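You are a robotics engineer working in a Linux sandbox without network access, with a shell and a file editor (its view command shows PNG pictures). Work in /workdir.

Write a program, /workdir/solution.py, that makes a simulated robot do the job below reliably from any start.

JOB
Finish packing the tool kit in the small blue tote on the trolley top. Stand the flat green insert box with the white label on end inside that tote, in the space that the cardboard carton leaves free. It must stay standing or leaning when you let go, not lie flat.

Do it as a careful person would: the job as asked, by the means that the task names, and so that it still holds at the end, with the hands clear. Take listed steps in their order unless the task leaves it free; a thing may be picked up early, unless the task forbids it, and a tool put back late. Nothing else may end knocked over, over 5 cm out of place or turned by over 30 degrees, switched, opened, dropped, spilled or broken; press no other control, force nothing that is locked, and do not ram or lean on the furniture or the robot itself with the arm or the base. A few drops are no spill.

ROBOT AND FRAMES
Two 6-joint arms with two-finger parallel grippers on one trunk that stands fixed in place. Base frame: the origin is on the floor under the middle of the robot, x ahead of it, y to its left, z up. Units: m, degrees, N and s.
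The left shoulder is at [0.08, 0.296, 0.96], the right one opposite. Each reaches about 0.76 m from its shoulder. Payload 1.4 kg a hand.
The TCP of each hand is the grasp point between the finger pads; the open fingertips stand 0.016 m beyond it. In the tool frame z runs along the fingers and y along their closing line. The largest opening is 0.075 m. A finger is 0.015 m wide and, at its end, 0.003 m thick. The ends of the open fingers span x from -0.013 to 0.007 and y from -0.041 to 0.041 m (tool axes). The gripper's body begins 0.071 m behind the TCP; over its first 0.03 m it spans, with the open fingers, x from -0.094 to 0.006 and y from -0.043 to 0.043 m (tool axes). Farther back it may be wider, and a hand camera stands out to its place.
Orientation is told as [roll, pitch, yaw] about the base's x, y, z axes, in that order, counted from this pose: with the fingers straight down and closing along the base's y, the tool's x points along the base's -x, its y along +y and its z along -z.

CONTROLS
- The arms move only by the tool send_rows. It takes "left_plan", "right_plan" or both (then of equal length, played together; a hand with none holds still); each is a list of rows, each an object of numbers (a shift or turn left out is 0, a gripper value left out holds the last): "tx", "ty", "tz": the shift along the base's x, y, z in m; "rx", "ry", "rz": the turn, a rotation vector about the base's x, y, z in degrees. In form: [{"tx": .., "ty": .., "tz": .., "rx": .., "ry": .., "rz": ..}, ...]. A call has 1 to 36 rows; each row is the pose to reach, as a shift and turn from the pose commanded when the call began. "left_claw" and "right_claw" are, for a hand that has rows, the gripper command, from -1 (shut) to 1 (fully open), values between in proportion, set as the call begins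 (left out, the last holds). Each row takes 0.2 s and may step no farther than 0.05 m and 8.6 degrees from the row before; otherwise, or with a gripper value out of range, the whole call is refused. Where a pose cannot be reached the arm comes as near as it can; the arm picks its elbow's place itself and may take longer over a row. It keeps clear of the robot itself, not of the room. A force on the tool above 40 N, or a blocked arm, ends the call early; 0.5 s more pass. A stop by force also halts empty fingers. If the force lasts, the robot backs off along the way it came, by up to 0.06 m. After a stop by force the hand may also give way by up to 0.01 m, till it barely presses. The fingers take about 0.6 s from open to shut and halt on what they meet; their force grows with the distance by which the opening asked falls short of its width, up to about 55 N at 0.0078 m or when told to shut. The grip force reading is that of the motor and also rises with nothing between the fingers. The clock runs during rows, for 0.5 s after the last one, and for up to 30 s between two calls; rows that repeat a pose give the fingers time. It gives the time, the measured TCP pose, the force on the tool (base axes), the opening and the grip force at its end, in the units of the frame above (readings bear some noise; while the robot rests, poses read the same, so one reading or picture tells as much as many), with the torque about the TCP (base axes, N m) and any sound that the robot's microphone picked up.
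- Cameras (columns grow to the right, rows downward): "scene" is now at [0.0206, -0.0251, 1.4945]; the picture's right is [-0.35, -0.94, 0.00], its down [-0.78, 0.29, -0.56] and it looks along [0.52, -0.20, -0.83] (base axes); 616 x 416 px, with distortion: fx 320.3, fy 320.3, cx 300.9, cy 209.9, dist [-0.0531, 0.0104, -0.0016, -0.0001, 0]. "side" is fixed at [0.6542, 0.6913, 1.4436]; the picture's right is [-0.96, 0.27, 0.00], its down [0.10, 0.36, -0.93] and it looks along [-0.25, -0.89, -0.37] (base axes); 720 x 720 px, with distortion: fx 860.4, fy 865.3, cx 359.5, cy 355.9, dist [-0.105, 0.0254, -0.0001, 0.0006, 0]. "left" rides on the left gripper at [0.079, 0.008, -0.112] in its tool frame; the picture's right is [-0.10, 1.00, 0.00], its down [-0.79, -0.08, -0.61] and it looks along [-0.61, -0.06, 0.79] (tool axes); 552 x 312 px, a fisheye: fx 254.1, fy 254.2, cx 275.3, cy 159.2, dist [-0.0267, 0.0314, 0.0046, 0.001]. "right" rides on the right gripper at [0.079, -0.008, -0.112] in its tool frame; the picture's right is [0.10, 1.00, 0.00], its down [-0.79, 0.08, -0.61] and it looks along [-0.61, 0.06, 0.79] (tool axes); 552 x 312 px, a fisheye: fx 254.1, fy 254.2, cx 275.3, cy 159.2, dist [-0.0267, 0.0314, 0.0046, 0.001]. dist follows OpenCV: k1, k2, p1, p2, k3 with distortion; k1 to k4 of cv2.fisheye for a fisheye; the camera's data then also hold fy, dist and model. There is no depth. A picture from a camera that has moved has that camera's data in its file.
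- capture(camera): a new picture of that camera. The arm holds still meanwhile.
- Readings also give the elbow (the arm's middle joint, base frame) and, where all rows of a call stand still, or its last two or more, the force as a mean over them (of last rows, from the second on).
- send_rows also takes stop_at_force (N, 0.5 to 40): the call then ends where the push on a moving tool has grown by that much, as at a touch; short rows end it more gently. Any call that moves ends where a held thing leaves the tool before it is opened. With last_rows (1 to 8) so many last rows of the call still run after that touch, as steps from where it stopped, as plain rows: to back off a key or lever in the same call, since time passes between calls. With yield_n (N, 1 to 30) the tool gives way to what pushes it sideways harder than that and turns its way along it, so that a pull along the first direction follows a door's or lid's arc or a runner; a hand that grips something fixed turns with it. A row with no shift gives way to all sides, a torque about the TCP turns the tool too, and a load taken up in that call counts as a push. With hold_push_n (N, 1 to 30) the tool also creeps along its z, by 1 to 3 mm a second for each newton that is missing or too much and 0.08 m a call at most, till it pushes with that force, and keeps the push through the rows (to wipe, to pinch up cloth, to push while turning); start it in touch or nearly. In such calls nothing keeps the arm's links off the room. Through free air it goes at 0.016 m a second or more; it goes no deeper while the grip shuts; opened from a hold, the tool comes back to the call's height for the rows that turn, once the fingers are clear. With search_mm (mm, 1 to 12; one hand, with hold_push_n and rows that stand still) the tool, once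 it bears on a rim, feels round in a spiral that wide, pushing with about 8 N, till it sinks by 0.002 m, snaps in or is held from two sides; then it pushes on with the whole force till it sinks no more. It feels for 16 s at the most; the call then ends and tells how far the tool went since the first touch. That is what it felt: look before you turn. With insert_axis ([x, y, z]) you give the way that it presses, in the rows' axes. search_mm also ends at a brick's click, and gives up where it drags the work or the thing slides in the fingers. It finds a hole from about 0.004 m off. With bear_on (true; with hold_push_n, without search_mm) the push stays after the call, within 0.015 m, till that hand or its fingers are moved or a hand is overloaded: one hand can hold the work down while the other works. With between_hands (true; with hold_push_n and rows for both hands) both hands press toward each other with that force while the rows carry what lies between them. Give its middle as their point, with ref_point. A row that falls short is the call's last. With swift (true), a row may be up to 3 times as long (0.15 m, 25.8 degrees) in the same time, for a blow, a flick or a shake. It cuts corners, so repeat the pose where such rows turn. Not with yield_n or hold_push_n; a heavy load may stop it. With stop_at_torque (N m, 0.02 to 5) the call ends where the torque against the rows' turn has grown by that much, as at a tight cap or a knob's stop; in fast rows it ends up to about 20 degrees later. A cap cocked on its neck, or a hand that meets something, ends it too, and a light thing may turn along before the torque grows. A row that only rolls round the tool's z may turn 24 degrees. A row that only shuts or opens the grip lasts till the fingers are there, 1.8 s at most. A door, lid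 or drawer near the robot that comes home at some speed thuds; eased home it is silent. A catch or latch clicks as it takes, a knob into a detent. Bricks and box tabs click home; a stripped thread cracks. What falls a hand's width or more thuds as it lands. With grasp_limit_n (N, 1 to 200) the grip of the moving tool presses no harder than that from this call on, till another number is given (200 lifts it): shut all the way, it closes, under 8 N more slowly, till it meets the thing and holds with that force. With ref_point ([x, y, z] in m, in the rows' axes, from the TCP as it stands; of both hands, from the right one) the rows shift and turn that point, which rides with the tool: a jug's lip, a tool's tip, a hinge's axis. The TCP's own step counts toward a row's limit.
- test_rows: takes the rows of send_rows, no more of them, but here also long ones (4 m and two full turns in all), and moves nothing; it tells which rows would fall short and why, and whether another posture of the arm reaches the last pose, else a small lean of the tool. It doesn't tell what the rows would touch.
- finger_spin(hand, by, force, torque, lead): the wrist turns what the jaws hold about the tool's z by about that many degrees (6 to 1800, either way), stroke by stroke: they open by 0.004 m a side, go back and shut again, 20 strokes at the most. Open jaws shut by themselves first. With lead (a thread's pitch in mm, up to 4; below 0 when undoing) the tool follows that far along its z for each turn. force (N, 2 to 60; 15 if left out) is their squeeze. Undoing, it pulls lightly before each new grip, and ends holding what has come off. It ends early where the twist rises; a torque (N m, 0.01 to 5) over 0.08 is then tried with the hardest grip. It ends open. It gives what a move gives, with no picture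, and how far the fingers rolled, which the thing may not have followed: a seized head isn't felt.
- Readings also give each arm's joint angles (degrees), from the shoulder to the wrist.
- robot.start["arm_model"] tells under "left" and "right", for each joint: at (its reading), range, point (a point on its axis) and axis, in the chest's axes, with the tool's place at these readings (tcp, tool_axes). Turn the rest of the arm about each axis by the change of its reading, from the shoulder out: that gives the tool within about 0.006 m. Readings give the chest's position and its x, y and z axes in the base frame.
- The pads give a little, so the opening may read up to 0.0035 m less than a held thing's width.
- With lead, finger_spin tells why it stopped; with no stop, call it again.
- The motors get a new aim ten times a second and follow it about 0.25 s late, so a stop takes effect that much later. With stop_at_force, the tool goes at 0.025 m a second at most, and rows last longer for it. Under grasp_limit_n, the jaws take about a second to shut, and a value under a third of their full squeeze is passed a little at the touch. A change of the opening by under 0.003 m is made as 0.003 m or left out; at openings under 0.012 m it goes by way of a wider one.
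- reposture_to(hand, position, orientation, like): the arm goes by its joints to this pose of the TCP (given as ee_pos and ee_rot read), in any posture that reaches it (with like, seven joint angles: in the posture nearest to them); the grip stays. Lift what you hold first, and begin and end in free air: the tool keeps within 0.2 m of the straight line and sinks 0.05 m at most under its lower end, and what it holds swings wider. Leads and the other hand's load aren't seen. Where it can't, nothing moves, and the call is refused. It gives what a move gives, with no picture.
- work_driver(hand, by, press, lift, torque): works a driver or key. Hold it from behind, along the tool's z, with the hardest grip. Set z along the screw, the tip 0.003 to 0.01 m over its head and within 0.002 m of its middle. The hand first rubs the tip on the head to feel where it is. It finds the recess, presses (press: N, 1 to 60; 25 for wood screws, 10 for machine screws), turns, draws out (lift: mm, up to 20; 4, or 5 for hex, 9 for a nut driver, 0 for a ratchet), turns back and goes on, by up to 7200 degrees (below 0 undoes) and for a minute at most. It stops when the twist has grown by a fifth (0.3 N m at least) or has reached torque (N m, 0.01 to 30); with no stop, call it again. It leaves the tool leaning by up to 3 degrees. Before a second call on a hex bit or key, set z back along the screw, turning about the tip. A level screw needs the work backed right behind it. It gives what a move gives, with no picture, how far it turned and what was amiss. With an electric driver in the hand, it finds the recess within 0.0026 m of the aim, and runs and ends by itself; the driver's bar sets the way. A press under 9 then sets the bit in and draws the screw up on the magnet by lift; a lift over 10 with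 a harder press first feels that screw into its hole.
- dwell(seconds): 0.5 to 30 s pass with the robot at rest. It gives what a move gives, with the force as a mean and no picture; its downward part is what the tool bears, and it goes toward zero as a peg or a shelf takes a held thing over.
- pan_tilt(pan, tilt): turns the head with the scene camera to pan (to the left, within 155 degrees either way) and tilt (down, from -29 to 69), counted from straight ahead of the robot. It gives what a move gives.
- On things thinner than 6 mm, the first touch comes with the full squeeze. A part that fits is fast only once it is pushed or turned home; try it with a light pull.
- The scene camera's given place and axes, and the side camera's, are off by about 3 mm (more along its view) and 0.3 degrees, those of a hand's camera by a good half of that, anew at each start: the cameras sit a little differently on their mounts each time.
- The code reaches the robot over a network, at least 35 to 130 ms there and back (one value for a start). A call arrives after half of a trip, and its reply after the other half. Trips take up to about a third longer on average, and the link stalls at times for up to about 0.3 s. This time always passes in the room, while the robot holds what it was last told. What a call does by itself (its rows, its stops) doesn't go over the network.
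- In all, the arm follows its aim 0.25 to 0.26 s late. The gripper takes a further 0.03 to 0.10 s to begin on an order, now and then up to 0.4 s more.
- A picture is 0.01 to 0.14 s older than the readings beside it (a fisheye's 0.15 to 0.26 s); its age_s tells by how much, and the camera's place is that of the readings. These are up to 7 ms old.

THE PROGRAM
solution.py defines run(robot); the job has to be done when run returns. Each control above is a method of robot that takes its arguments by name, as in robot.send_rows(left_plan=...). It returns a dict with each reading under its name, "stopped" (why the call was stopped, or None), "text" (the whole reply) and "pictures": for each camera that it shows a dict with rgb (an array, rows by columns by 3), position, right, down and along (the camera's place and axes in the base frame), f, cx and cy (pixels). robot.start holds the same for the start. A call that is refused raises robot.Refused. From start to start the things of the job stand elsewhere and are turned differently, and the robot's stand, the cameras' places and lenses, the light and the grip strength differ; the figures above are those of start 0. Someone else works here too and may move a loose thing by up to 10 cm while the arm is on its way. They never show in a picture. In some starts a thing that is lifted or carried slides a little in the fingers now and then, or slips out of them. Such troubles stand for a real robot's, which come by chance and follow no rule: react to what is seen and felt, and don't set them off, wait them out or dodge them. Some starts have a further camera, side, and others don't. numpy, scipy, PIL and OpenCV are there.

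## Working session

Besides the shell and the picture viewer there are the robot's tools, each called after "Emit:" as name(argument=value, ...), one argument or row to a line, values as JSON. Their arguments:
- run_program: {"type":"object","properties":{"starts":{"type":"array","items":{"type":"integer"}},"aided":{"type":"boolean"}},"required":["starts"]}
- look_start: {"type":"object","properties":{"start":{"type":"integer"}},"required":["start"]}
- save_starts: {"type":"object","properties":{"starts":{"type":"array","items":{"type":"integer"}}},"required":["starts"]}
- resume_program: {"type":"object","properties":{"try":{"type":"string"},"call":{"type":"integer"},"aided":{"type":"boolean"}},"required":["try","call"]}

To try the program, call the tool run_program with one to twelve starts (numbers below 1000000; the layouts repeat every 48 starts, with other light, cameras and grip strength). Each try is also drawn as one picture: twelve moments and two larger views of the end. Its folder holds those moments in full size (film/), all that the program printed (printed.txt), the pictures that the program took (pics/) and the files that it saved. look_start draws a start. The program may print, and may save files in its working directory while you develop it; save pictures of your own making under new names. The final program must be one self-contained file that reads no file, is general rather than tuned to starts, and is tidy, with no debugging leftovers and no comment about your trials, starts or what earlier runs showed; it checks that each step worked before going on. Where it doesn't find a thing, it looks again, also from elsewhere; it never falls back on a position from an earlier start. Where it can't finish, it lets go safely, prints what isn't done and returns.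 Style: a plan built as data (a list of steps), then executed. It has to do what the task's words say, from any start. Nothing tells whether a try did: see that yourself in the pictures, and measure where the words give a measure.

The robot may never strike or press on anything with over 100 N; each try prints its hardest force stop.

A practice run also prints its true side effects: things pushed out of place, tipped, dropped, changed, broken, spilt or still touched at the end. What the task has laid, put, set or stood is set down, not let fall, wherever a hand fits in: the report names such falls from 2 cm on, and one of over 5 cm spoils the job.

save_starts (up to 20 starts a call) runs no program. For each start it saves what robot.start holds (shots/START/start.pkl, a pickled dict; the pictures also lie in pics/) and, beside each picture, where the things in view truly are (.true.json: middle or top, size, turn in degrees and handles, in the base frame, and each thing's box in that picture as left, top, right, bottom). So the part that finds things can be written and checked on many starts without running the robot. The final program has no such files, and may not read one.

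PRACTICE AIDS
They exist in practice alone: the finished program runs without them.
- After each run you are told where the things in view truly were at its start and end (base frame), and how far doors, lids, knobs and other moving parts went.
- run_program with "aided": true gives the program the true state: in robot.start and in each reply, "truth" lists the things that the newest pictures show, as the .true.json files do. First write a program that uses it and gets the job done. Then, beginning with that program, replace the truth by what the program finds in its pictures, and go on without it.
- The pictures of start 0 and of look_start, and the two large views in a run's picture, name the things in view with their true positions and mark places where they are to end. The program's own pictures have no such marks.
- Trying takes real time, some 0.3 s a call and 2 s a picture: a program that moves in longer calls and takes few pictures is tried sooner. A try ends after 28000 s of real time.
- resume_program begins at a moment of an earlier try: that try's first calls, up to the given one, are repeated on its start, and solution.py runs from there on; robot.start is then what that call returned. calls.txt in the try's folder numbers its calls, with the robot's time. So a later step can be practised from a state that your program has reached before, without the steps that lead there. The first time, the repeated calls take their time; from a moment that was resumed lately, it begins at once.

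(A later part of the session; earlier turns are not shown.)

```bash
cd /workdir && cmp solution.py final_v3.py && echo same && wc -l solution.py && ls runs | tail -30
```

```text
same
1311 solution.py
034_start407
034_start455
034_start4817
034_start545
034_start593
034_start71
035_start9600
035_start9601
035_start9602
035_start9603
035_start9604
035_start9605
035_start9606
035_start9607
035_start9608
035_start9609
035_start9610
035_start9611
036_start9612
036_start9613
036_start9614
036_start9615
036_start9616
036_start9617
036_start9618
036_start9619
036_start9620
036_start9621
036_start9622
036_start9623
```

View /workdir/runs/036_start9621/film.png

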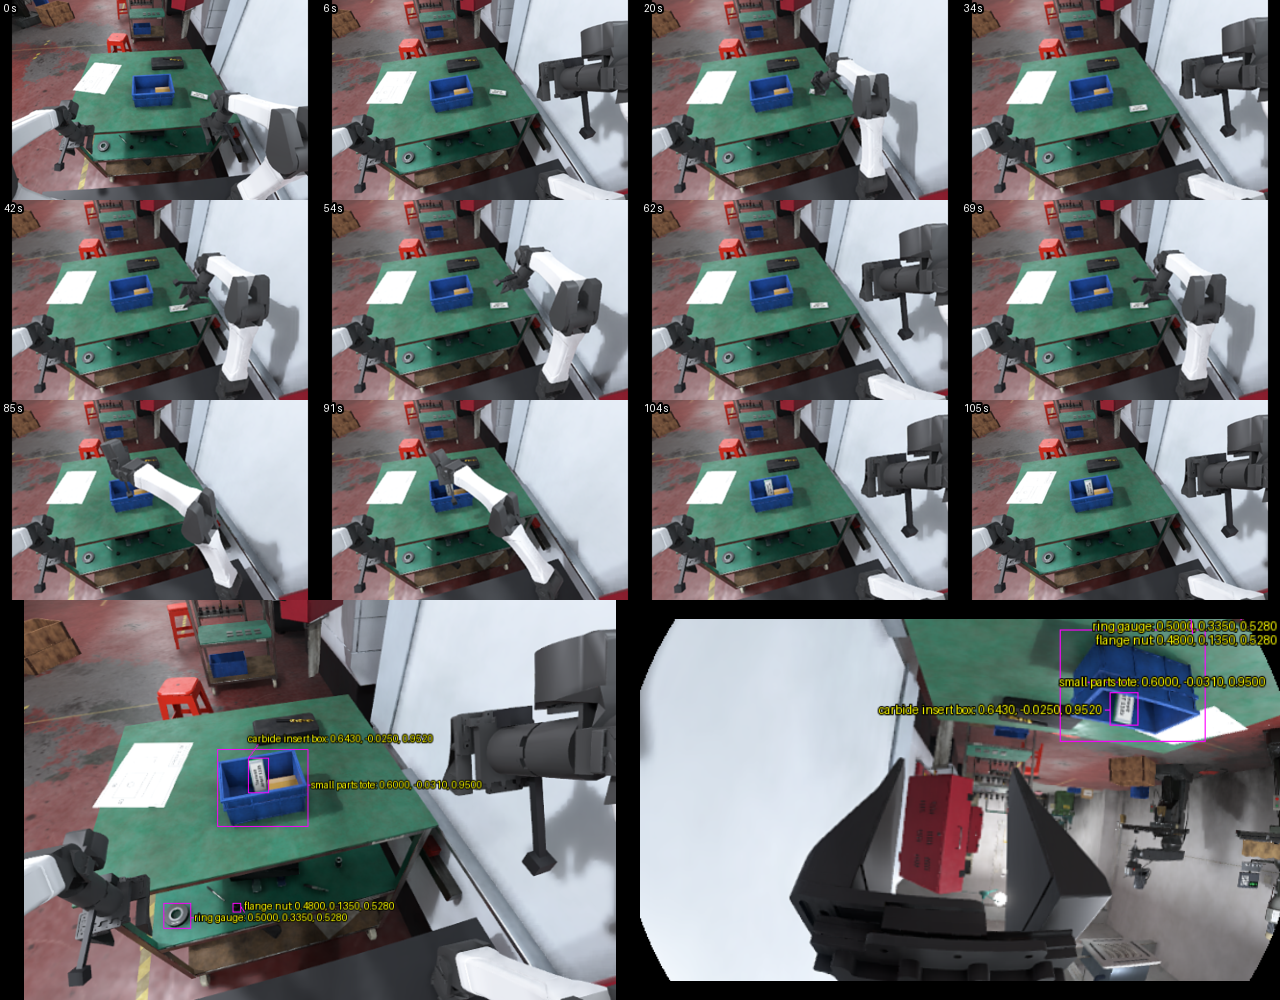

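View /workdir/runs/036_start9617/film.png

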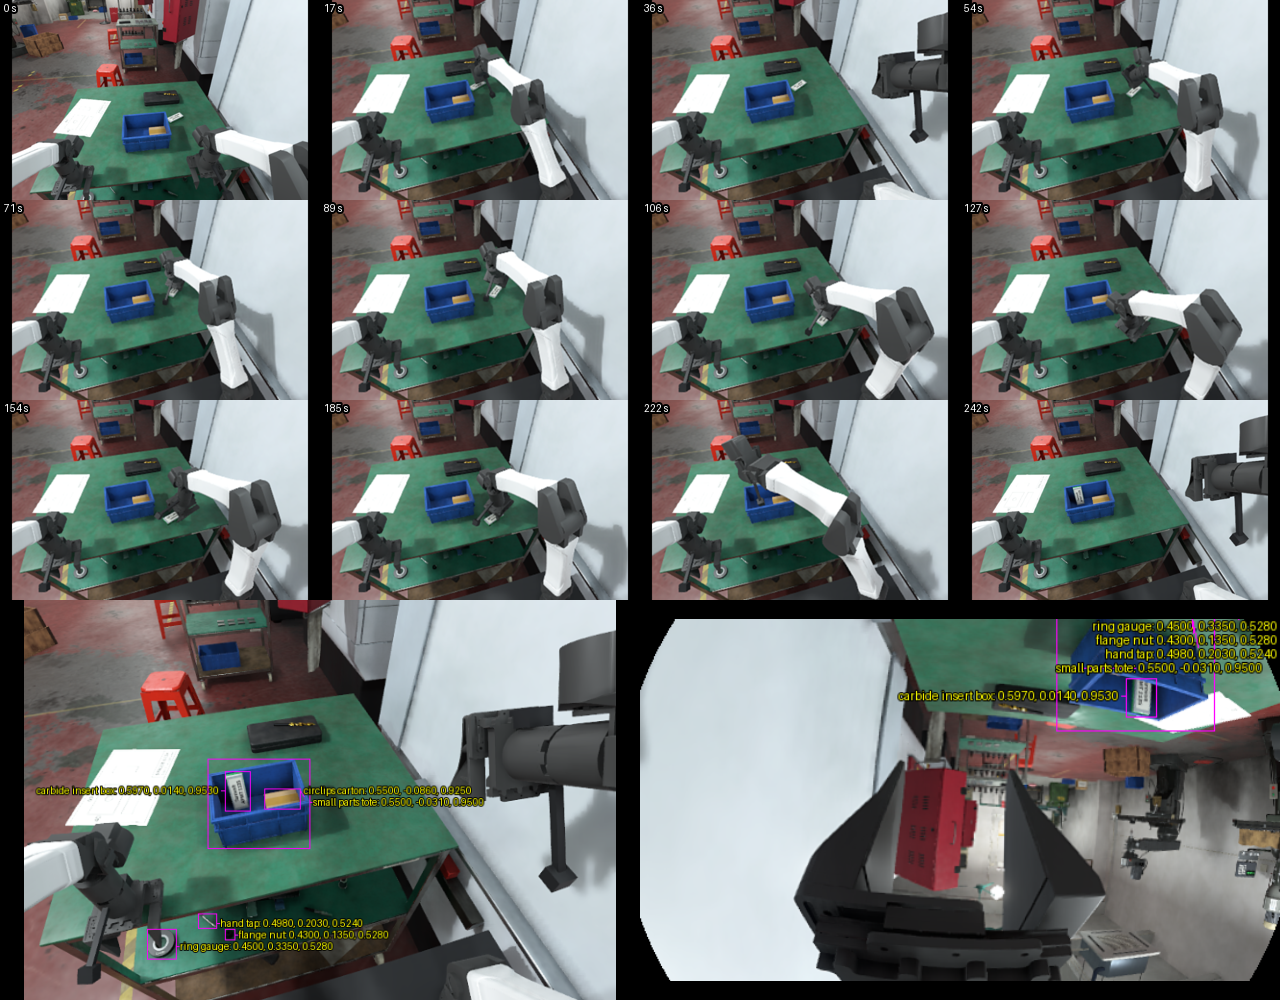

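Emit:
run_program(
  starts=[9624,9625,9626,9627,9628,9629,9630,9631,9632,9633,9634,9635],
)

```text
start 9624: the program ran to its end; ended at 132 s after 86 calls; force stops 0; side effects: none; picture: runs/037_start9624/film.png
truly, at the start (base frame, m): carbide insert box middle [0.447, -0.185, 0.906], turned 4.0 degrees; small parts tote middle [0.55, -0.031, 0.95], turned -90.0 degrees; circlips carton middle [0.55, -0.086, 0.925], turned -90.0 degrees; hand tap middle [0.429, -0.148, 0.526], turned 60.0 degrees; ring gauge middle [0.45, 0.335, 0.528], turned -90.0 degrees; flange nut middle [0.43, 0.135, 0.528], turned -90.0 degrees; steel bush middle [0.5, -0.255, 0.54], turned -90.0 degrees; hand tap middle [0.498, 0.203, 0.524], turned 40.0 degrees
truly, at the end (base frame, m): carbide insert box middle [0.595, 0.015, 0.953], turned -180.0 degrees; small parts tote middle [0.55, -0.031, 0.95], turned -90.0 degrees; ring gauge middle [0.45, 0.335, 0.528], turned -90.0 degrees; flange nut middle [0.43, 0.135, 0.528], turned -90.0 degrees; hand tap middle [0.498, 0.203, 0.524], turned 40.0 degrees; circlips carton middle [0.55, -0.086, 0.925], turned -90.0 degrees
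Trouble: could not check the grip again: the box has slid to the fingertips
The job is done: the insert box stands on end in the tote.

start 9625: the program ran to its end; ended at 74 s after 47 calls; force stops 0; side effects: none; picture: runs/037_start9625/film.png
truly, at the start (base frame, m): carbide insert box middle [0.537, -0.293, 0.906], turned 58.0 degrees; small parts tote middle [0.6, -0.031, 0.95], turned -90.0 degrees; circlips carton middle [0.6, -0.086, 0.925], turned -90.0 degrees; ring gauge middle [0.5, 0.335, 0.528], turned -90.0 degrees; steel bush middle [0.55, -0.255, 0.54], turned -90.0 degrees; hand tap middle [0.479, -0.148, 0.526], turned 60.0 degrees; flange nut middle [0.48, 0.135, 0.528], turned -90.0 degrees; hand tap middle [0.548, 0.203, 0.524], turned 40.0 degrees
truly, at the end (base frame, m): carbide insert box middle [0.646, 0.01, 0.953], turned -179.0 degrees; small parts tote middle [0.6, -0.031, 0.95], turned -90.0 degrees; ring gauge middle [0.5, 0.335, 0.528], turned -90.0 degrees; flange nut middle [0.48, 0.135, 0.528], turned -90.0 degrees; hand tap middle [0.548, 0.203, 0.524], turned 40.0 degrees
The job is done: the insert box stands on end in the tote.

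start 9626: the program ran to its end; ended at 97 s after 60 calls; force stops 0; side effects: none; picture: runs/037_start9626/film.png
truly, at the start (base frame, m): carbide insert box middle [0.604, -0.273, 0.906], turned -2.0 degrees; small parts tote middle [0.5, -0.031, 0.95], turned -90.0 degrees; circlips carton middle [0.5, -0.086, 0.925], turned -90.0 degrees; twist drill middle [0.806, -0.185, 0.94], turned -104.0 degrees; gauge case middle [0.8, -0.15, 0.917], turned -90.0 degrees; drawing middle [0.712, 0.31, 0.9], its own corners [[0.542, 0.247, 0.9], [0.829, 0.171, 0.901], [0.882, 0.374, 0.9], [0.595, 0.45, 0.899]], 100% lying open
truly, at the end (base frame, m): carbide insert box middle [0.547, 0.012, 0.953], turned 180.0 degrees; small parts tote middle [0.5, -0.031, 0.95], turned -90.0 degrees; circlips carton middle [0.5, -0.086, 0.925], turned -90.0 degrees; drawing middle [0.712, 0.31, 0.9], its own corners [[0.542, 0.247, 0.9], [0.829, 0.171, 0.901], [0.882, 0.374, 0.9], [0.595, 0.45, 0.899]], 100% lying open
Trouble: could not find it with the hand's camera: the box is not where it was
The job is done: the insert box stands on end in the tote.

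start 9627: the program ran to its end; ended at 117 s after 73 calls; force stops 0; side effects: none; picture: runs/037_start9627/film.png
truly, at the start (base frame, m): carbide insert box middle [0.563, -0.262, 0.906], turned 29.0 degrees; small parts tote middle [0.55, -0.031, 0.95], turned -90.0 degrees; circlips carton middle [0.55, -0.086, 0.925], turned -90.0 degrees; hand tap middle [0.429, -0.148, 0.526], turned 60.0 degrees; flange nut middle [0.43, 0.135, 0.528], turned -90.0 degrees; steel bush middle [0.5, -0.255, 0.54], turned -90.0 degrees; ring gauge middle [0.45, 0.335, 0.528], turned -90.0 degrees; hand tap middle [0.498, 0.203, 0.524], turned 40.0 degrees
truly, at the end (base frame, m): carbide insert box middle [0.596, 0.023, 0.953], turned 1.0 degrees; small parts tote middle [0.55, -0.031, 0.95], turned -90.0 degrees; flange nut middle [0.43, 0.135, 0.528], turned -90.0 degrees; ring gauge middle [0.45, 0.335, 0.528], turned -90.0 degrees; circlips carton middle [0.55, -0.086, 0.925], turned -90.0 degrees; hand tap middle [0.498, 0.203, 0.524], turned 40.0 degrees
Trouble: could not find it with the hand's camera: the box is not where it was
The job is done: the insert box stands on end in the tote.

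start 9628: the program ran to its end; ended at 108 s after 75 calls; force stops 0; side effects: none; picture: runs/037_start9628/film.png
truly, at the start (base frame, m): carbide insert box middle [0.606, -0.332, 0.906], turned 156.0 degrees; small parts tote middle [0.55, -0.081, 0.95], turned -90.0 degrees; circlips carton middle [0.55, -0.136, 0.925], turned -90.0 degrees; hand tap middle [0.429, -0.198, 0.526], turned 60.0 degrees; ring gauge middle [0.45, 0.285, 0.528], turned -90.0 degrees; steel bush middle [0.5, -0.305, 0.54], turned -90.0 degrees; flange nut middle [0.43, 0.085, 0.528], turned -90.0 degrees; hand tap middle [0.498, 0.153, 0.524], turned 40.0 degrees
truly, at the end (base frame, m): carbide insert box middle [0.598, -0.036, 0.953], turned 0.0 degrees; small parts tote middle [0.55, -0.081, 0.95], turned -90.0 degrees; ring gauge middle [0.45, 0.285, 0.528], turned -90.0 degrees; flange nut middle [0.43, 0.085, 0.528], turned -90.0 degrees; circlips carton middle [0.55, -0.136, 0.925], turned -90.0 degrees; hand tap middle [0.498, 0.153, 0.524], turned 40.0 degrees
Trouble: could not find it with the hand's camera: the box is not where it was
The job is done: the insert box stands on end in the tote.

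start 9629: the program ran to its end; ended at 96 s after 60 calls; force stops 0; side effects: none; picture: runs/037_start9629/film.png
truly, at the start (base frame, m): carbide insert box middle [0.505, -0.339, 0.906], turned 171.0 degrees; small parts tote middle [0.55, -0.031, 0.95], turned -90.0 degrees; circlips carton middle [0.55, -0.086, 0.925], turned -90.0 degrees; hand tap middle [0.429, -0.148, 0.526], turned 60.0 degrees; flange nut middle [0.43, 0.135, 0.528], turned -90.0 degrees; steel bush middle [0.5, -0.255, 0.54], turned -90.0 degrees; ring gauge middle [0.45, 0.335, 0.528], turned -90.0 degrees; hand tap middle [0.498, 0.203, 0.524], turned 40.0 degrees
truly, at the end (base frame, m): carbide insert box middle [0.597, 0.01, 0.953], turned 0.0 degrees; small parts tote middle [0.55, -0.031, 0.95], turned -90.0 degrees; flange nut middle [0.43, 0.135, 0.528], turned -90.0 degrees; ring gauge middle [0.45, 0.335, 0.528], turned -90.0 degrees; circlips carton middle [0.55, -0.086, 0.925], turned -90.0 degrees; hand tap middle [0.498, 0.203, 0.524], turned 40.0 degrees
Trouble: could not close in on it: the box is not where it was
The job is done: the insert box stands on end in the tote.

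start 9630: the program ran to its end; ended at 1039 s after 780 calls; force stops 0; side effects: none; picture: runs/037_start9630/film.png
truly, at the start (base frame, m): carbide insert box middle [0.56, -0.245, 0.906], turned 180.0 degrees; small parts tote middle [0.5, -0.031, 0.95], turned -90.0 degrees; circlips carton middle [0.5, -0.086, 0.925], turned -90.0 degrees; twist drill middle [0.806, -0.185, 0.94], turned -104.0 degrees; gauge case middle [0.8, -0.15, 0.917], turned -90.0 degrees
truly, at the end (base frame, m): carbide insert box middle [0.546, 0.012, 0.953], turned -180.0 degrees; small parts tote middle [0.5, -0.031, 0.95], turned -90.0 degrees; circlips carton middle [0.5, -0.086, 0.925], turned -90.0 degrees
 the fingers round it: the hand does not get to its place
Trouble: could not bring the fingers round it: the fingers do not get to the box
Trouble: could not bring the fingers round it: the fingers do not get to the box
Trouble: could not bring the fingers round it: the hand does not get to its place
Trouble: could not bring the fingers round it: the hand does not get to its place
Trouble: could not tip it upright over the tote: stopped in row 6 (right hand): the held thing left the tool; the commanded pose is now the measured one
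Trouble: could not bring the fingers round it: the hand does not get to its place
Trouble: could not bring the fingers round it: the hand does not get to its place
Trouble: could not check the grip again: the box has slid to the fingertips
Trouble: could not tip it upright over the tote: stopped in row 4 (right hand): the held thing left the tool; the commanded pose is now the measured one
Trouble: could not check the grip: the box has slid to the fingertips
Trouble: could not check the grip again: the box has slid to the fingertips
Trouble: could not tip it upright over the tote: stopped in row 4 (right hand): the held thing left the tool; the commanded pose is now the measured one
Trouble: could not check the grip again: the box has slid to the fingertips
Trouble: could not carry the box to a free place: stopped in row 29 (right hand): the held thing left the tool; the commanded pose is now the measured one
Trouble: could not check the grip again: the box has slid to the fingertips
Trouble: could not check the grip again: the box has slid to the fingertips
Trouble: could not carry the box to a free place: stopped in row 28 (right hand): the held thing left the tool; the commanded pose is now the measured one
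Trouble: could not check the grip again: the box has slid to the fingertips
Trouble: could not check the grip again: the box has slid to the fingertips
Trouble: could not check the grip again: the box has slid to the fingertips
Trouble: could not check the grip: the box has slid to the fingertips
Trouble: could not tip it upright over the tote: stopped in row 4 (right hand): the held thing left the tool; the commanded pose is now the measured one
Trouble: could not tip it upright over the tote: stopped in row 4 (right hand): the held thing left the tool; the commanded pose is now the measured one
Trouble: could not check the grip: the box has slid to the fingertips
The job is done: the insert box stands on end in the tote.

start 9631: the program ran to its end; ended at 162 s after 108 calls; force stops 0; side effects: none; picture: runs/037_start9631/film.png
truly, at the start (base frame, m): carbide insert box middle [0.605, -0.304, 0.906], turned 150.0 degrees; small parts tote middle [0.55, -0.031, 0.95], turned -90.0 degrees; circlips carton middle [0.55, -0.086, 0.925], turned -90.0 degrees; hand tap middle [0.429, -0.148, 0.526], turned 60.0 degrees; flange nut middle [0.43, 0.135, 0.528], turned -90.0 degrees; ring gauge middle [0.45, 0.335, 0.528], turned -90.0 degrees; steel bush middle [0.5, -0.255, 0.54], turned -90.0 degrees; hand tap middle [0.498, 0.203, 0.524], turned 40.0 degrees
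truly, at the end (base frame, m): carbide insert box middle [0.597, 0.017, 0.953], turned 1.0 degrees; small parts tote middle [0.55, -0.031, 0.95], turned -90.0 degrees; flange nut middle [0.43, 0.135, 0.528], turned -90.0 degrees; ring gauge middle [0.45, 0.335, 0.528], turned -90.0 degrees; hand tap middle [0.498, 0.203, 0.524], turned 40.0 degrees; circlips carton middle [0.55, -0.086, 0.925], turned -90.0 degrees
Trouble: could not carry the box to a free place: the box is not in the fingers
Trouble: could not find it with the hand's camera: the box is not where it was
Trouble: could not carry the box to a free place: the box is not in the fingers
Trouble: could not lift it: stopped in row 3 (right hand): the held thing left the tool; the commanded pose is now the measured one
The job is done: the insert box stands on end in the tote.

start 9632: the program ran to its end; ended at 84 s after 61 calls; force stops 0; side effects: none; picture: runs/037_start9632/film.png
truly, at the start (base frame, m): carbide insert box middle [0.505, -0.311, 0.906], turned -102.0 degrees; small parts tote middle [0.55, -0.031, 0.95], turned -90.0 degrees; circlips carton middle [0.55, -0.086, 0.925], turned -90.0 degrees; hand tap middle [0.429, -0.148, 0.526], turned 60.0 degrees; ring gauge middle [0.45, 0.335, 0.528], turned -90.0 degrees; steel bush middle [0.5, -0.255, 0.54], turned -90.0 degrees; flange nut middle [0.43, 0.135, 0.528], turned -90.0 degrees; hand tap middle [0.498, 0.203, 0.524], turned 40.0 degrees
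truly, at the end (base frame, m): carbide insert box middle [0.597, 0.016, 0.953], turned 2.0 degrees; small parts tote middle [0.55, -0.031, 0.95], turned -90.0 degrees; ring gauge middle [0.45, 0.335, 0.528], turned -90.0 degrees; flange nut middle [0.43, 0.135, 0.528], turned -90.0 degrees; hand tap middle [0.498, 0.203, 0.524], turned 40.0 degrees; circlips carton middle [0.55, -0.086, 0.925], turned -90.0 degrees
The job is done: the insert box stands on end in the tote.

start 9633: the program ran to its end; ended at 152 s after 96 calls; force stops 0; side effects: none; picture: runs/037_start9633/film.png
truly, at the start (base frame, m): carbide insert box middle [0.529, -0.328, 0.906], turned -114.0 degrees; small parts tote middle [0.55, -0.031, 0.95], turned -90.0 degrees; circlips carton middle [0.55, -0.086, 0.925], turned -90.0 degrees; hand tap middle [0.429, -0.148, 0.526], turned 60.0 degrees; ring gauge middle [0.45, 0.335, 0.528], turned -90.0 degrees; flange nut middle [0.43, 0.135, 0.528], turned -90.0 degrees; steel bush middle [0.5, -0.255, 0.54], turned -90.0 degrees; hand tap middle [0.498, 0.203, 0.524], turned 40.0 degrees
truly, at the end (base frame, m): carbide insert box middle [0.597, 0.022, 0.953], turned 0.0 degrees; small parts tote middle [0.55, -0.031, 0.95], turned -90.0 degrees; ring gauge middle [0.45, 0.335, 0.528], turned -90.0 degrees; flange nut middle [0.43, 0.135, 0.528], turned -90.0 degrees; hand tap middle [0.498, 0.203, 0.524], turned 40.0 degrees; circlips carton middle [0.55, -0.086, 0.925], turned -90.0 degrees
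Trouble: could not carry the box to a free place: the box is not in the fingers
Trouble: could not carry the box to a free place: the box is not in the fingers
Trouble: could not tip it upright over the tote: stopped in row 1 (right hand): the held thing left the tool; the commanded pose is now the measured one
The job is done: the insert box stands on end in the tote.

start 9634: the program ran to its end; ended at 84 s after 59 calls; force stops 0; side effects: none; picture: runs/037_start9634/film.png
truly, at the start (base frame, m): carbide insert box middle [0.494, -0.258, 0.906], turned 32.0 degrees; small parts tote middle [0.55, -0.031, 0.95], turned -90.0 degrees; circlips carton middle [0.55, -0.086, 0.925], turned -90.0 degrees; hand tap middle [0.429, -0.148, 0.526], turned 60.0 degrees; flange nut middle [0.43, 0.135, 0.528], turned -90.0 degrees; ring gauge middle [0.45, 0.335, 0.528], turned -90.0 degrees; steel bush middle [0.5, -0.255, 0.54], turned -90.0 degrees; hand tap middle [0.498, 0.203, 0.524], turned 40.0 degrees
truly, at the end (base frame, m): carbide insert box middle [0.597, 0.013, 0.953], turned -180.0 degrees; small parts tote middle [0.55, -0.031, 0.95], turned -90.0 degrees; flange nut middle [0.43, 0.135, 0.528], turned -90.0 degrees; ring gauge middle [0.45, 0.335, 0.528], turned -90.0 degrees; hand tap middle [0.498, 0.203, 0.524], turned 40.0 degrees; circlips carton middle [0.55, -0.086, 0.925], turned -90.0 degrees
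The job is done: the insert box stands on end in the tote.

start 9635: the program ran to its end; ended at 116 s after 74 calls; force stops 0; side effects: none; picture: runs/037_start9635/film.png
truly, at the start (base frame, m): carbide insert box middle [0.62, -0.37, 0.906], turned 82.0 degrees; small parts tote middle [0.55, -0.031, 0.95], turned -90.0 degrees; circlips carton middle [0.55, -0.086, 0.925], turned -90.0 degrees; hand tap middle [0.429, -0.148, 0.526], turned 60.0 degrees; flange nut middle [0.43, 0.135, 0.528], turned -90.0 degrees; ring gauge middle [0.45, 0.335, 0.528], turned -90.0 degrees; steel bush middle [0.5, -0.255, 0.54], turned -90.0 degrees; hand tap middle [0.498, 0.203, 0.524], turned 40.0 degrees
truly, at the end (base frame, m): carbide insert box middle [0.598, 0.012, 0.953], turned 180.0 degrees; small parts tote middle [0.55, -0.031, 0.95], turned -90.0 degrees; flange nut middle [0.43, 0.135, 0.528], turned -90.0 degrees; ring gauge middle [0.45, 0.335, 0.528], turned -90.0 degrees; hand tap middle [0.498, 0.203, 0.524], turned 40.0 degrees; circlips carton middle [0.55, -0.086, 0.925], turned -90.0 degrees
Trouble: could not close in on it: the box is not where it was
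The job is done: the insert box stands on end in the tote.
```

View /workdir/runs/037_start9630/film.png

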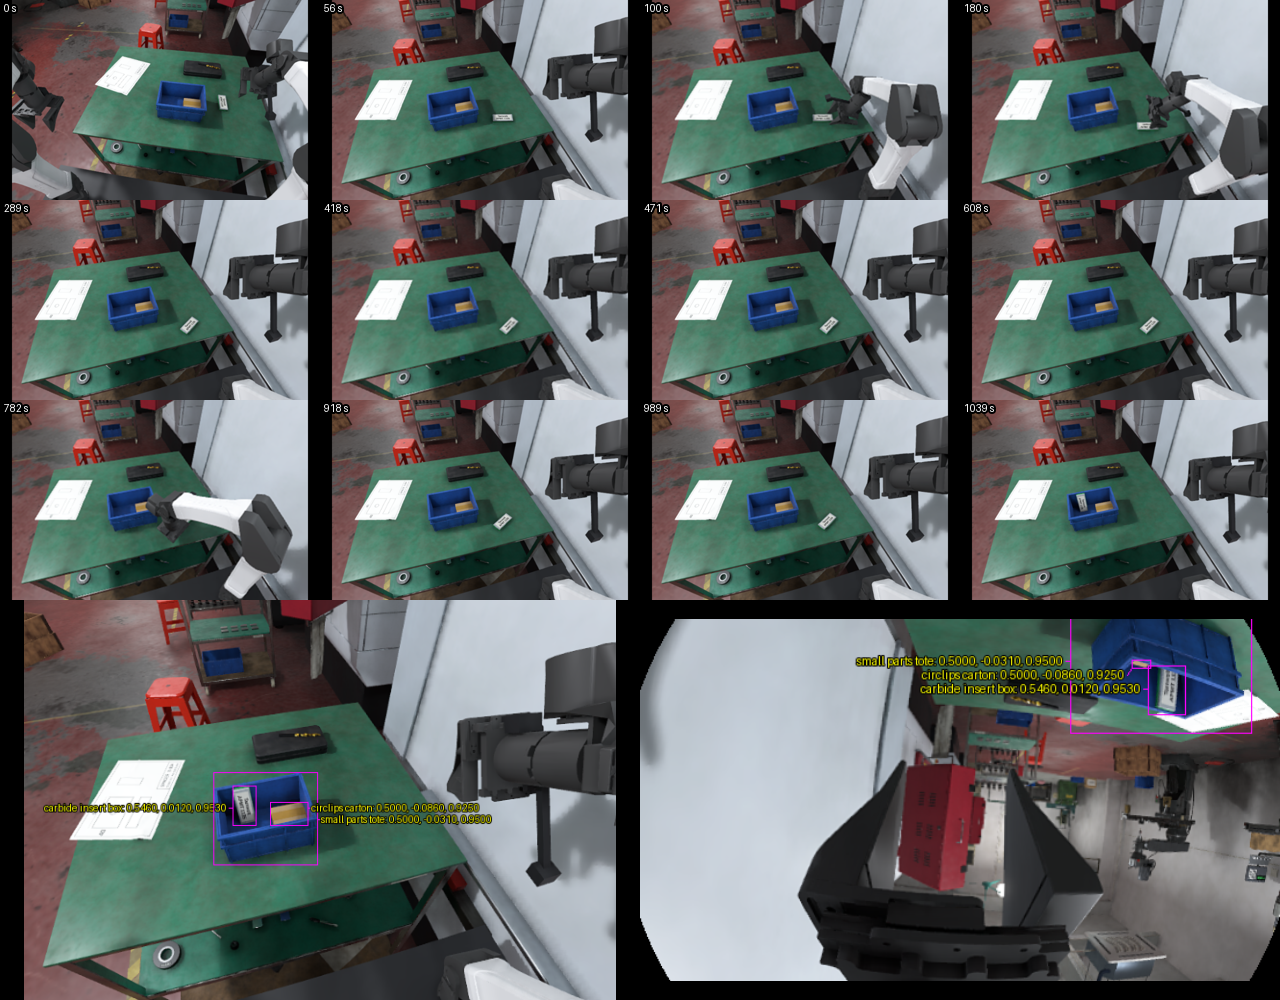

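```bash
cd /workdir && cat runs/037_start9630/printed.txt; ls runs/037_start9630; ls runs/037_start9630/pics | wc -l; head -c 5000 runs/037_start9630/calls.txt
```

```text
Trouble: could not bring the fingers round it: the hand does not get to its place
Trouble: could not bring the fingers round it: the fingers do not get to the box
Trouble: could not bring the fingers round it: the fingers do not get to the box
Trouble: could not bring the fingers round it: the hand does not get to its place
Trouble: could not bring the fingers round it: the hand does not get to its place
Trouble: could not tip it upright over the tote: stopped in row 6 (right hand): the held thing left the tool; the commanded pose is now the measured one
Trouble: could not bring the fingers round it: the hand does not get to its place
Trouble: could not bring the fingers round it: the hand does not get to its place
Trouble: could not check the grip again: the box has slid to the fingertips
Trouble: could not tip it upright over the tote: stopped in row 4 (right hand): the held thing left the tool; the commanded pose is now the measured one
Trouble: could not check the grip: the box has slid to the fingertips
Trouble: could not check the grip again: the box has slid to the fingertips
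Trouble: could not tip it upright over the tote: stopped in row 4 (right hand): the held thing left the tool; the commanded pose is now the measured one
Trouble: could not check the grip again: the box has slid to the fingertips
Trouble: could not carry the box to a free place: stopped in row 29 (right hand): the held thing left the tool; the commanded pose is now the measured one
Trouble: could not check the grip again: the box has slid to the fingertips
Trouble: could not check the grip again: the box has slid to the fingertips
Trouble: could not carry the box to a free place: stopped in row 28 (right hand): the held thing left the tool; the commanded pose is now the measured one
Trouble: could not check the grip again: the box has slid to the fingertips
Trouble: could not check the grip again: the box has slid to the fingertips
Trouble: could not check the grip again: the box has slid to the fingertips
Trouble: could not check the grip: the box has slid to the fingertips
Trouble: could not tip it upright over the tote: stopped in row 4 (right hand): the held thing left the tool; the commanded pose is now the measured one
Trouble: could not tip it upright over the tote: stopped in row 4 (right hand): the held thing left the tool; the commanded pose is now the measured one
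Trouble: could not check the grip: the box has slid to the fingertips
The job is done: the insert box stands on end in the tote.
calls.txt
film
film.png
pics
printed.txt
solution.py
366
1 3.2 s send_rows
2 4.5 s pan_tilt
3 4.6 s capture
4 10.2 s send_rows
5 10.2 s capture
6 11.8 s send_rows
7 11.9 s capture
8 13.0 s send_rows
9 13.8 s send_rows
10 14.5 s send_rows
11 15.3 s send_rows
12 16.0 s send_rows
13 17.4 s send_rows
14 21.1 s send_rows
15 22.2 s pan_tilt
16 22.2 s capture
17 28.0 s send_rows
18 28.0 s capture
19 29.8 s send_rows
20 30.6 s send_rows
21 31.4 s send_rows
22 32.3 s send_rows
23 32.4 s capture
24 33.5 s send_rows
25 34.2 s send_rows
26 35.0 s send_rows
27 35.8 s send_rows
28 36.7 s send_rows
29 36.8 s capture
30 39.9 s send_rows
31 41.2 s send_rows
32 42.2 s send_rows
33 46.1 s send_rows
34 46.9 s send_rows
35 48.2 s send_rows
36 49.8 s send_rows
37 51.3 s send_rows
38 55.3 s send_rows
39 56.3 s pan_tilt
40 56.4 s capture
41 62.8 s send_rows
42 62.8 s capture
43 64.5 s send_rows
44 64.5 s capture
45 65.6 s send_rows
46 66.3 s send_rows
47 67.1 s send_rows
48 67.9 s send_rows
49 68.6 s send_rows
50 68.7 s capture
51 69.6 s send_rows
52 70.4 s send_rows
53 71.1 s send_rows
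54 71.2 s capture
55 72.1 s send_rows
56 72.8 s send_rows
57 73.6 s send_rows
58 74.3 s send_rows
59 75.1 s send_rows
60 75.9 s send_rows
61 75.9 s capture
62 77.4 s send_rows
63 82.4 s send_rows
64 83.4 s pan_tilt
65 83.5 s capture
66 89.9 s send_rows
67 89.9 s capture
68 91.5 s send_rows
69 91.6 s capture
70 92.7 s send_rows
71 93.4 s send_rows
72 94.2 s send_rows
73 95.0 s send_rows
74 95.7 s send_rows
75 96.6 s send_rows
76 96.6 s capture
77 97.5 s send_rows
78 98.3 s send_rows
79 99.1 s send_rows
80 99.1 s capture
81 100.0 s send_rows
82 100.8 s send_rows
83 101.5 s send_rows
84 102.3 s send_rows
85 102.4 s capture
86 103.9 s send_rows
87 108.9 s send_rows
88 109.9 s pan_tilt
89 110.0 s capture
90 116.1 s send_rows
91 116.2 s capture
92 118.1 s send_rows
93 118.1 s capture
94 119.2 s send_rows
95 120.0 s send_rows
96 120.8 s send_rows
97 121.5 s send_rows
98 122.9 s send_rows
99 127.0 s send_rows
100 128.1 s pan_tilt
101 128.2 s capture
102 134.2 s send_rows
103 134.2 s capture
104 136.1 s send_rows
105 136.2 s capture
106 137.3 s send_rows
107 138.0 s send_rows
108 138.8 s send_rows
109 140.1 s send_rows
110 144.3 s send_rows
111 145.3 s pan_tilt
112 145.4 s capture
113 151.1 s send_rows
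114 151.2 s capture
115 153.0 s send_rows
116 153.1 s capture
117 154.2 s send_rows
118 155.0 s send_rows
119 155.7 s send_rows
120 156.5 s send_rows
121 157.2 s send_rows
122 158.0 s send_rows
123 158.0 s capture
124 158.9 s send_rows
125 159.7 s send_rows
126 160.4 s send_rows
127 161.2 s send_rows
128 162.0 s send_rows
129 162.7 s send_rows
130 162.8 s capture
131 163.8 s send_rows
132 164.5 s send_rows
133 165.3 s send_rows
134 166.1 s send_rows
135 166.8 s send_rows
136 166.8 s capture
137 170.4 s send_rows
138 171.5 s send_rows
139 172.7 s send_rows
140 173.5 s send_rows
141 174.8 s send_rows
142 175.6 s send_rows
143 176.9 s send_rows
144 178.5 s send_rows
145 179.9 s send_rows
146 183.9 s send_rows
147 185.0 s pan_tilt
148 185.0 s capture
149 191.2 s send_rows
150 191.3 s capture
151 192.9 s send_rows
152 192.9 s capture
153 194.0 s send_rows
154 194.8 s send_rows
155 195.5 s send_rows
156 196.3 s send_rows
157 197.1 s send_rows
158 197.8 s send_rows
159 197.9 s capture
160 198.8 s send_rows
161 199.5 s send_rows
162 200.3 s send_rows
163 200.3 s capture
164 201.2 s send_rows
165 202.0 s send_rows
166 202.8 s send_rows
167 202.9 s capture
168 206.0 s send_rows
169 207.1 s send_rows
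170 208.1 s send_rows
171 208.1 s capture
172 211.2 s send_rows
173 212.9 s send_rows
174 214.3 s send_rows
175 218.7 s send_rows
176 219.7 s pan_tilt
177 219.8 s capture
178 226.1 s send_rows
179 226.2 s capture
180 228.0 s send_rows
181 228.2 s capture
182 229.3 s send_rows
183 230.1 s send_rows
184 230.8 s send_rows
185 231.6 s send_rows
186 232.9 s send_rows
187 237.3 s send_rows
188 238.4 s pan_tilt
189 238.4 s capture
190 244.7 s send_rows
191 244.8 s capture
192 246.6 s send_rows
193 246.6 s capture
194 247.8 s send_rows
195 248.5 s send_rows
196 249.3 s send_rows
197 250.0 s send_rows
198 250.8 s send_rows
199 252.1 s send_rows
200 256.5 s send_rows
201 257.6 s pan_tilt
202 257.6 s capture
203 264.0 s send_rows
204 264.1 s capture
205 265.8 s send_rows
206 265.8 s capture
207 267.0 s send_rows
208 267.8 s send_rows
209 268.5 s send_rows
210 269.3 s send_rows
211 270.1 s send_rows
212 270.8 s send_rows
213 270.9 s capture
214 274.2 s send_rows
215 275.4 s send_rows
216 276.3 s send_rows
217 278.7 s send_rows
218 279.4 s send_rows
219 280.2 s send_rows
220 281.6 s send_rows
221 283.1 s send_rows
222 284.5 s send_rows
223 288.1 s send_rows
224 289.1 s pan_tilt
225 289.2 s capture
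226 296.1 s send_rows
227 296.2 s capture
228 297.8 s send_rows
229 297.9 s capture
230 299.2 s send_rows
231 299.9 s send_rows
232 300.7 s send_rows
233 301.4 s send_rows
234 302.2 s send_rows
235 302.9 s send_rows
236 303.0 s capture
237 303.9 s send_rows
238 304.7 s send_rows
239 305.5 s send_rows
240 305.5 s capture
241 306.4 s send_rows
242 307
```

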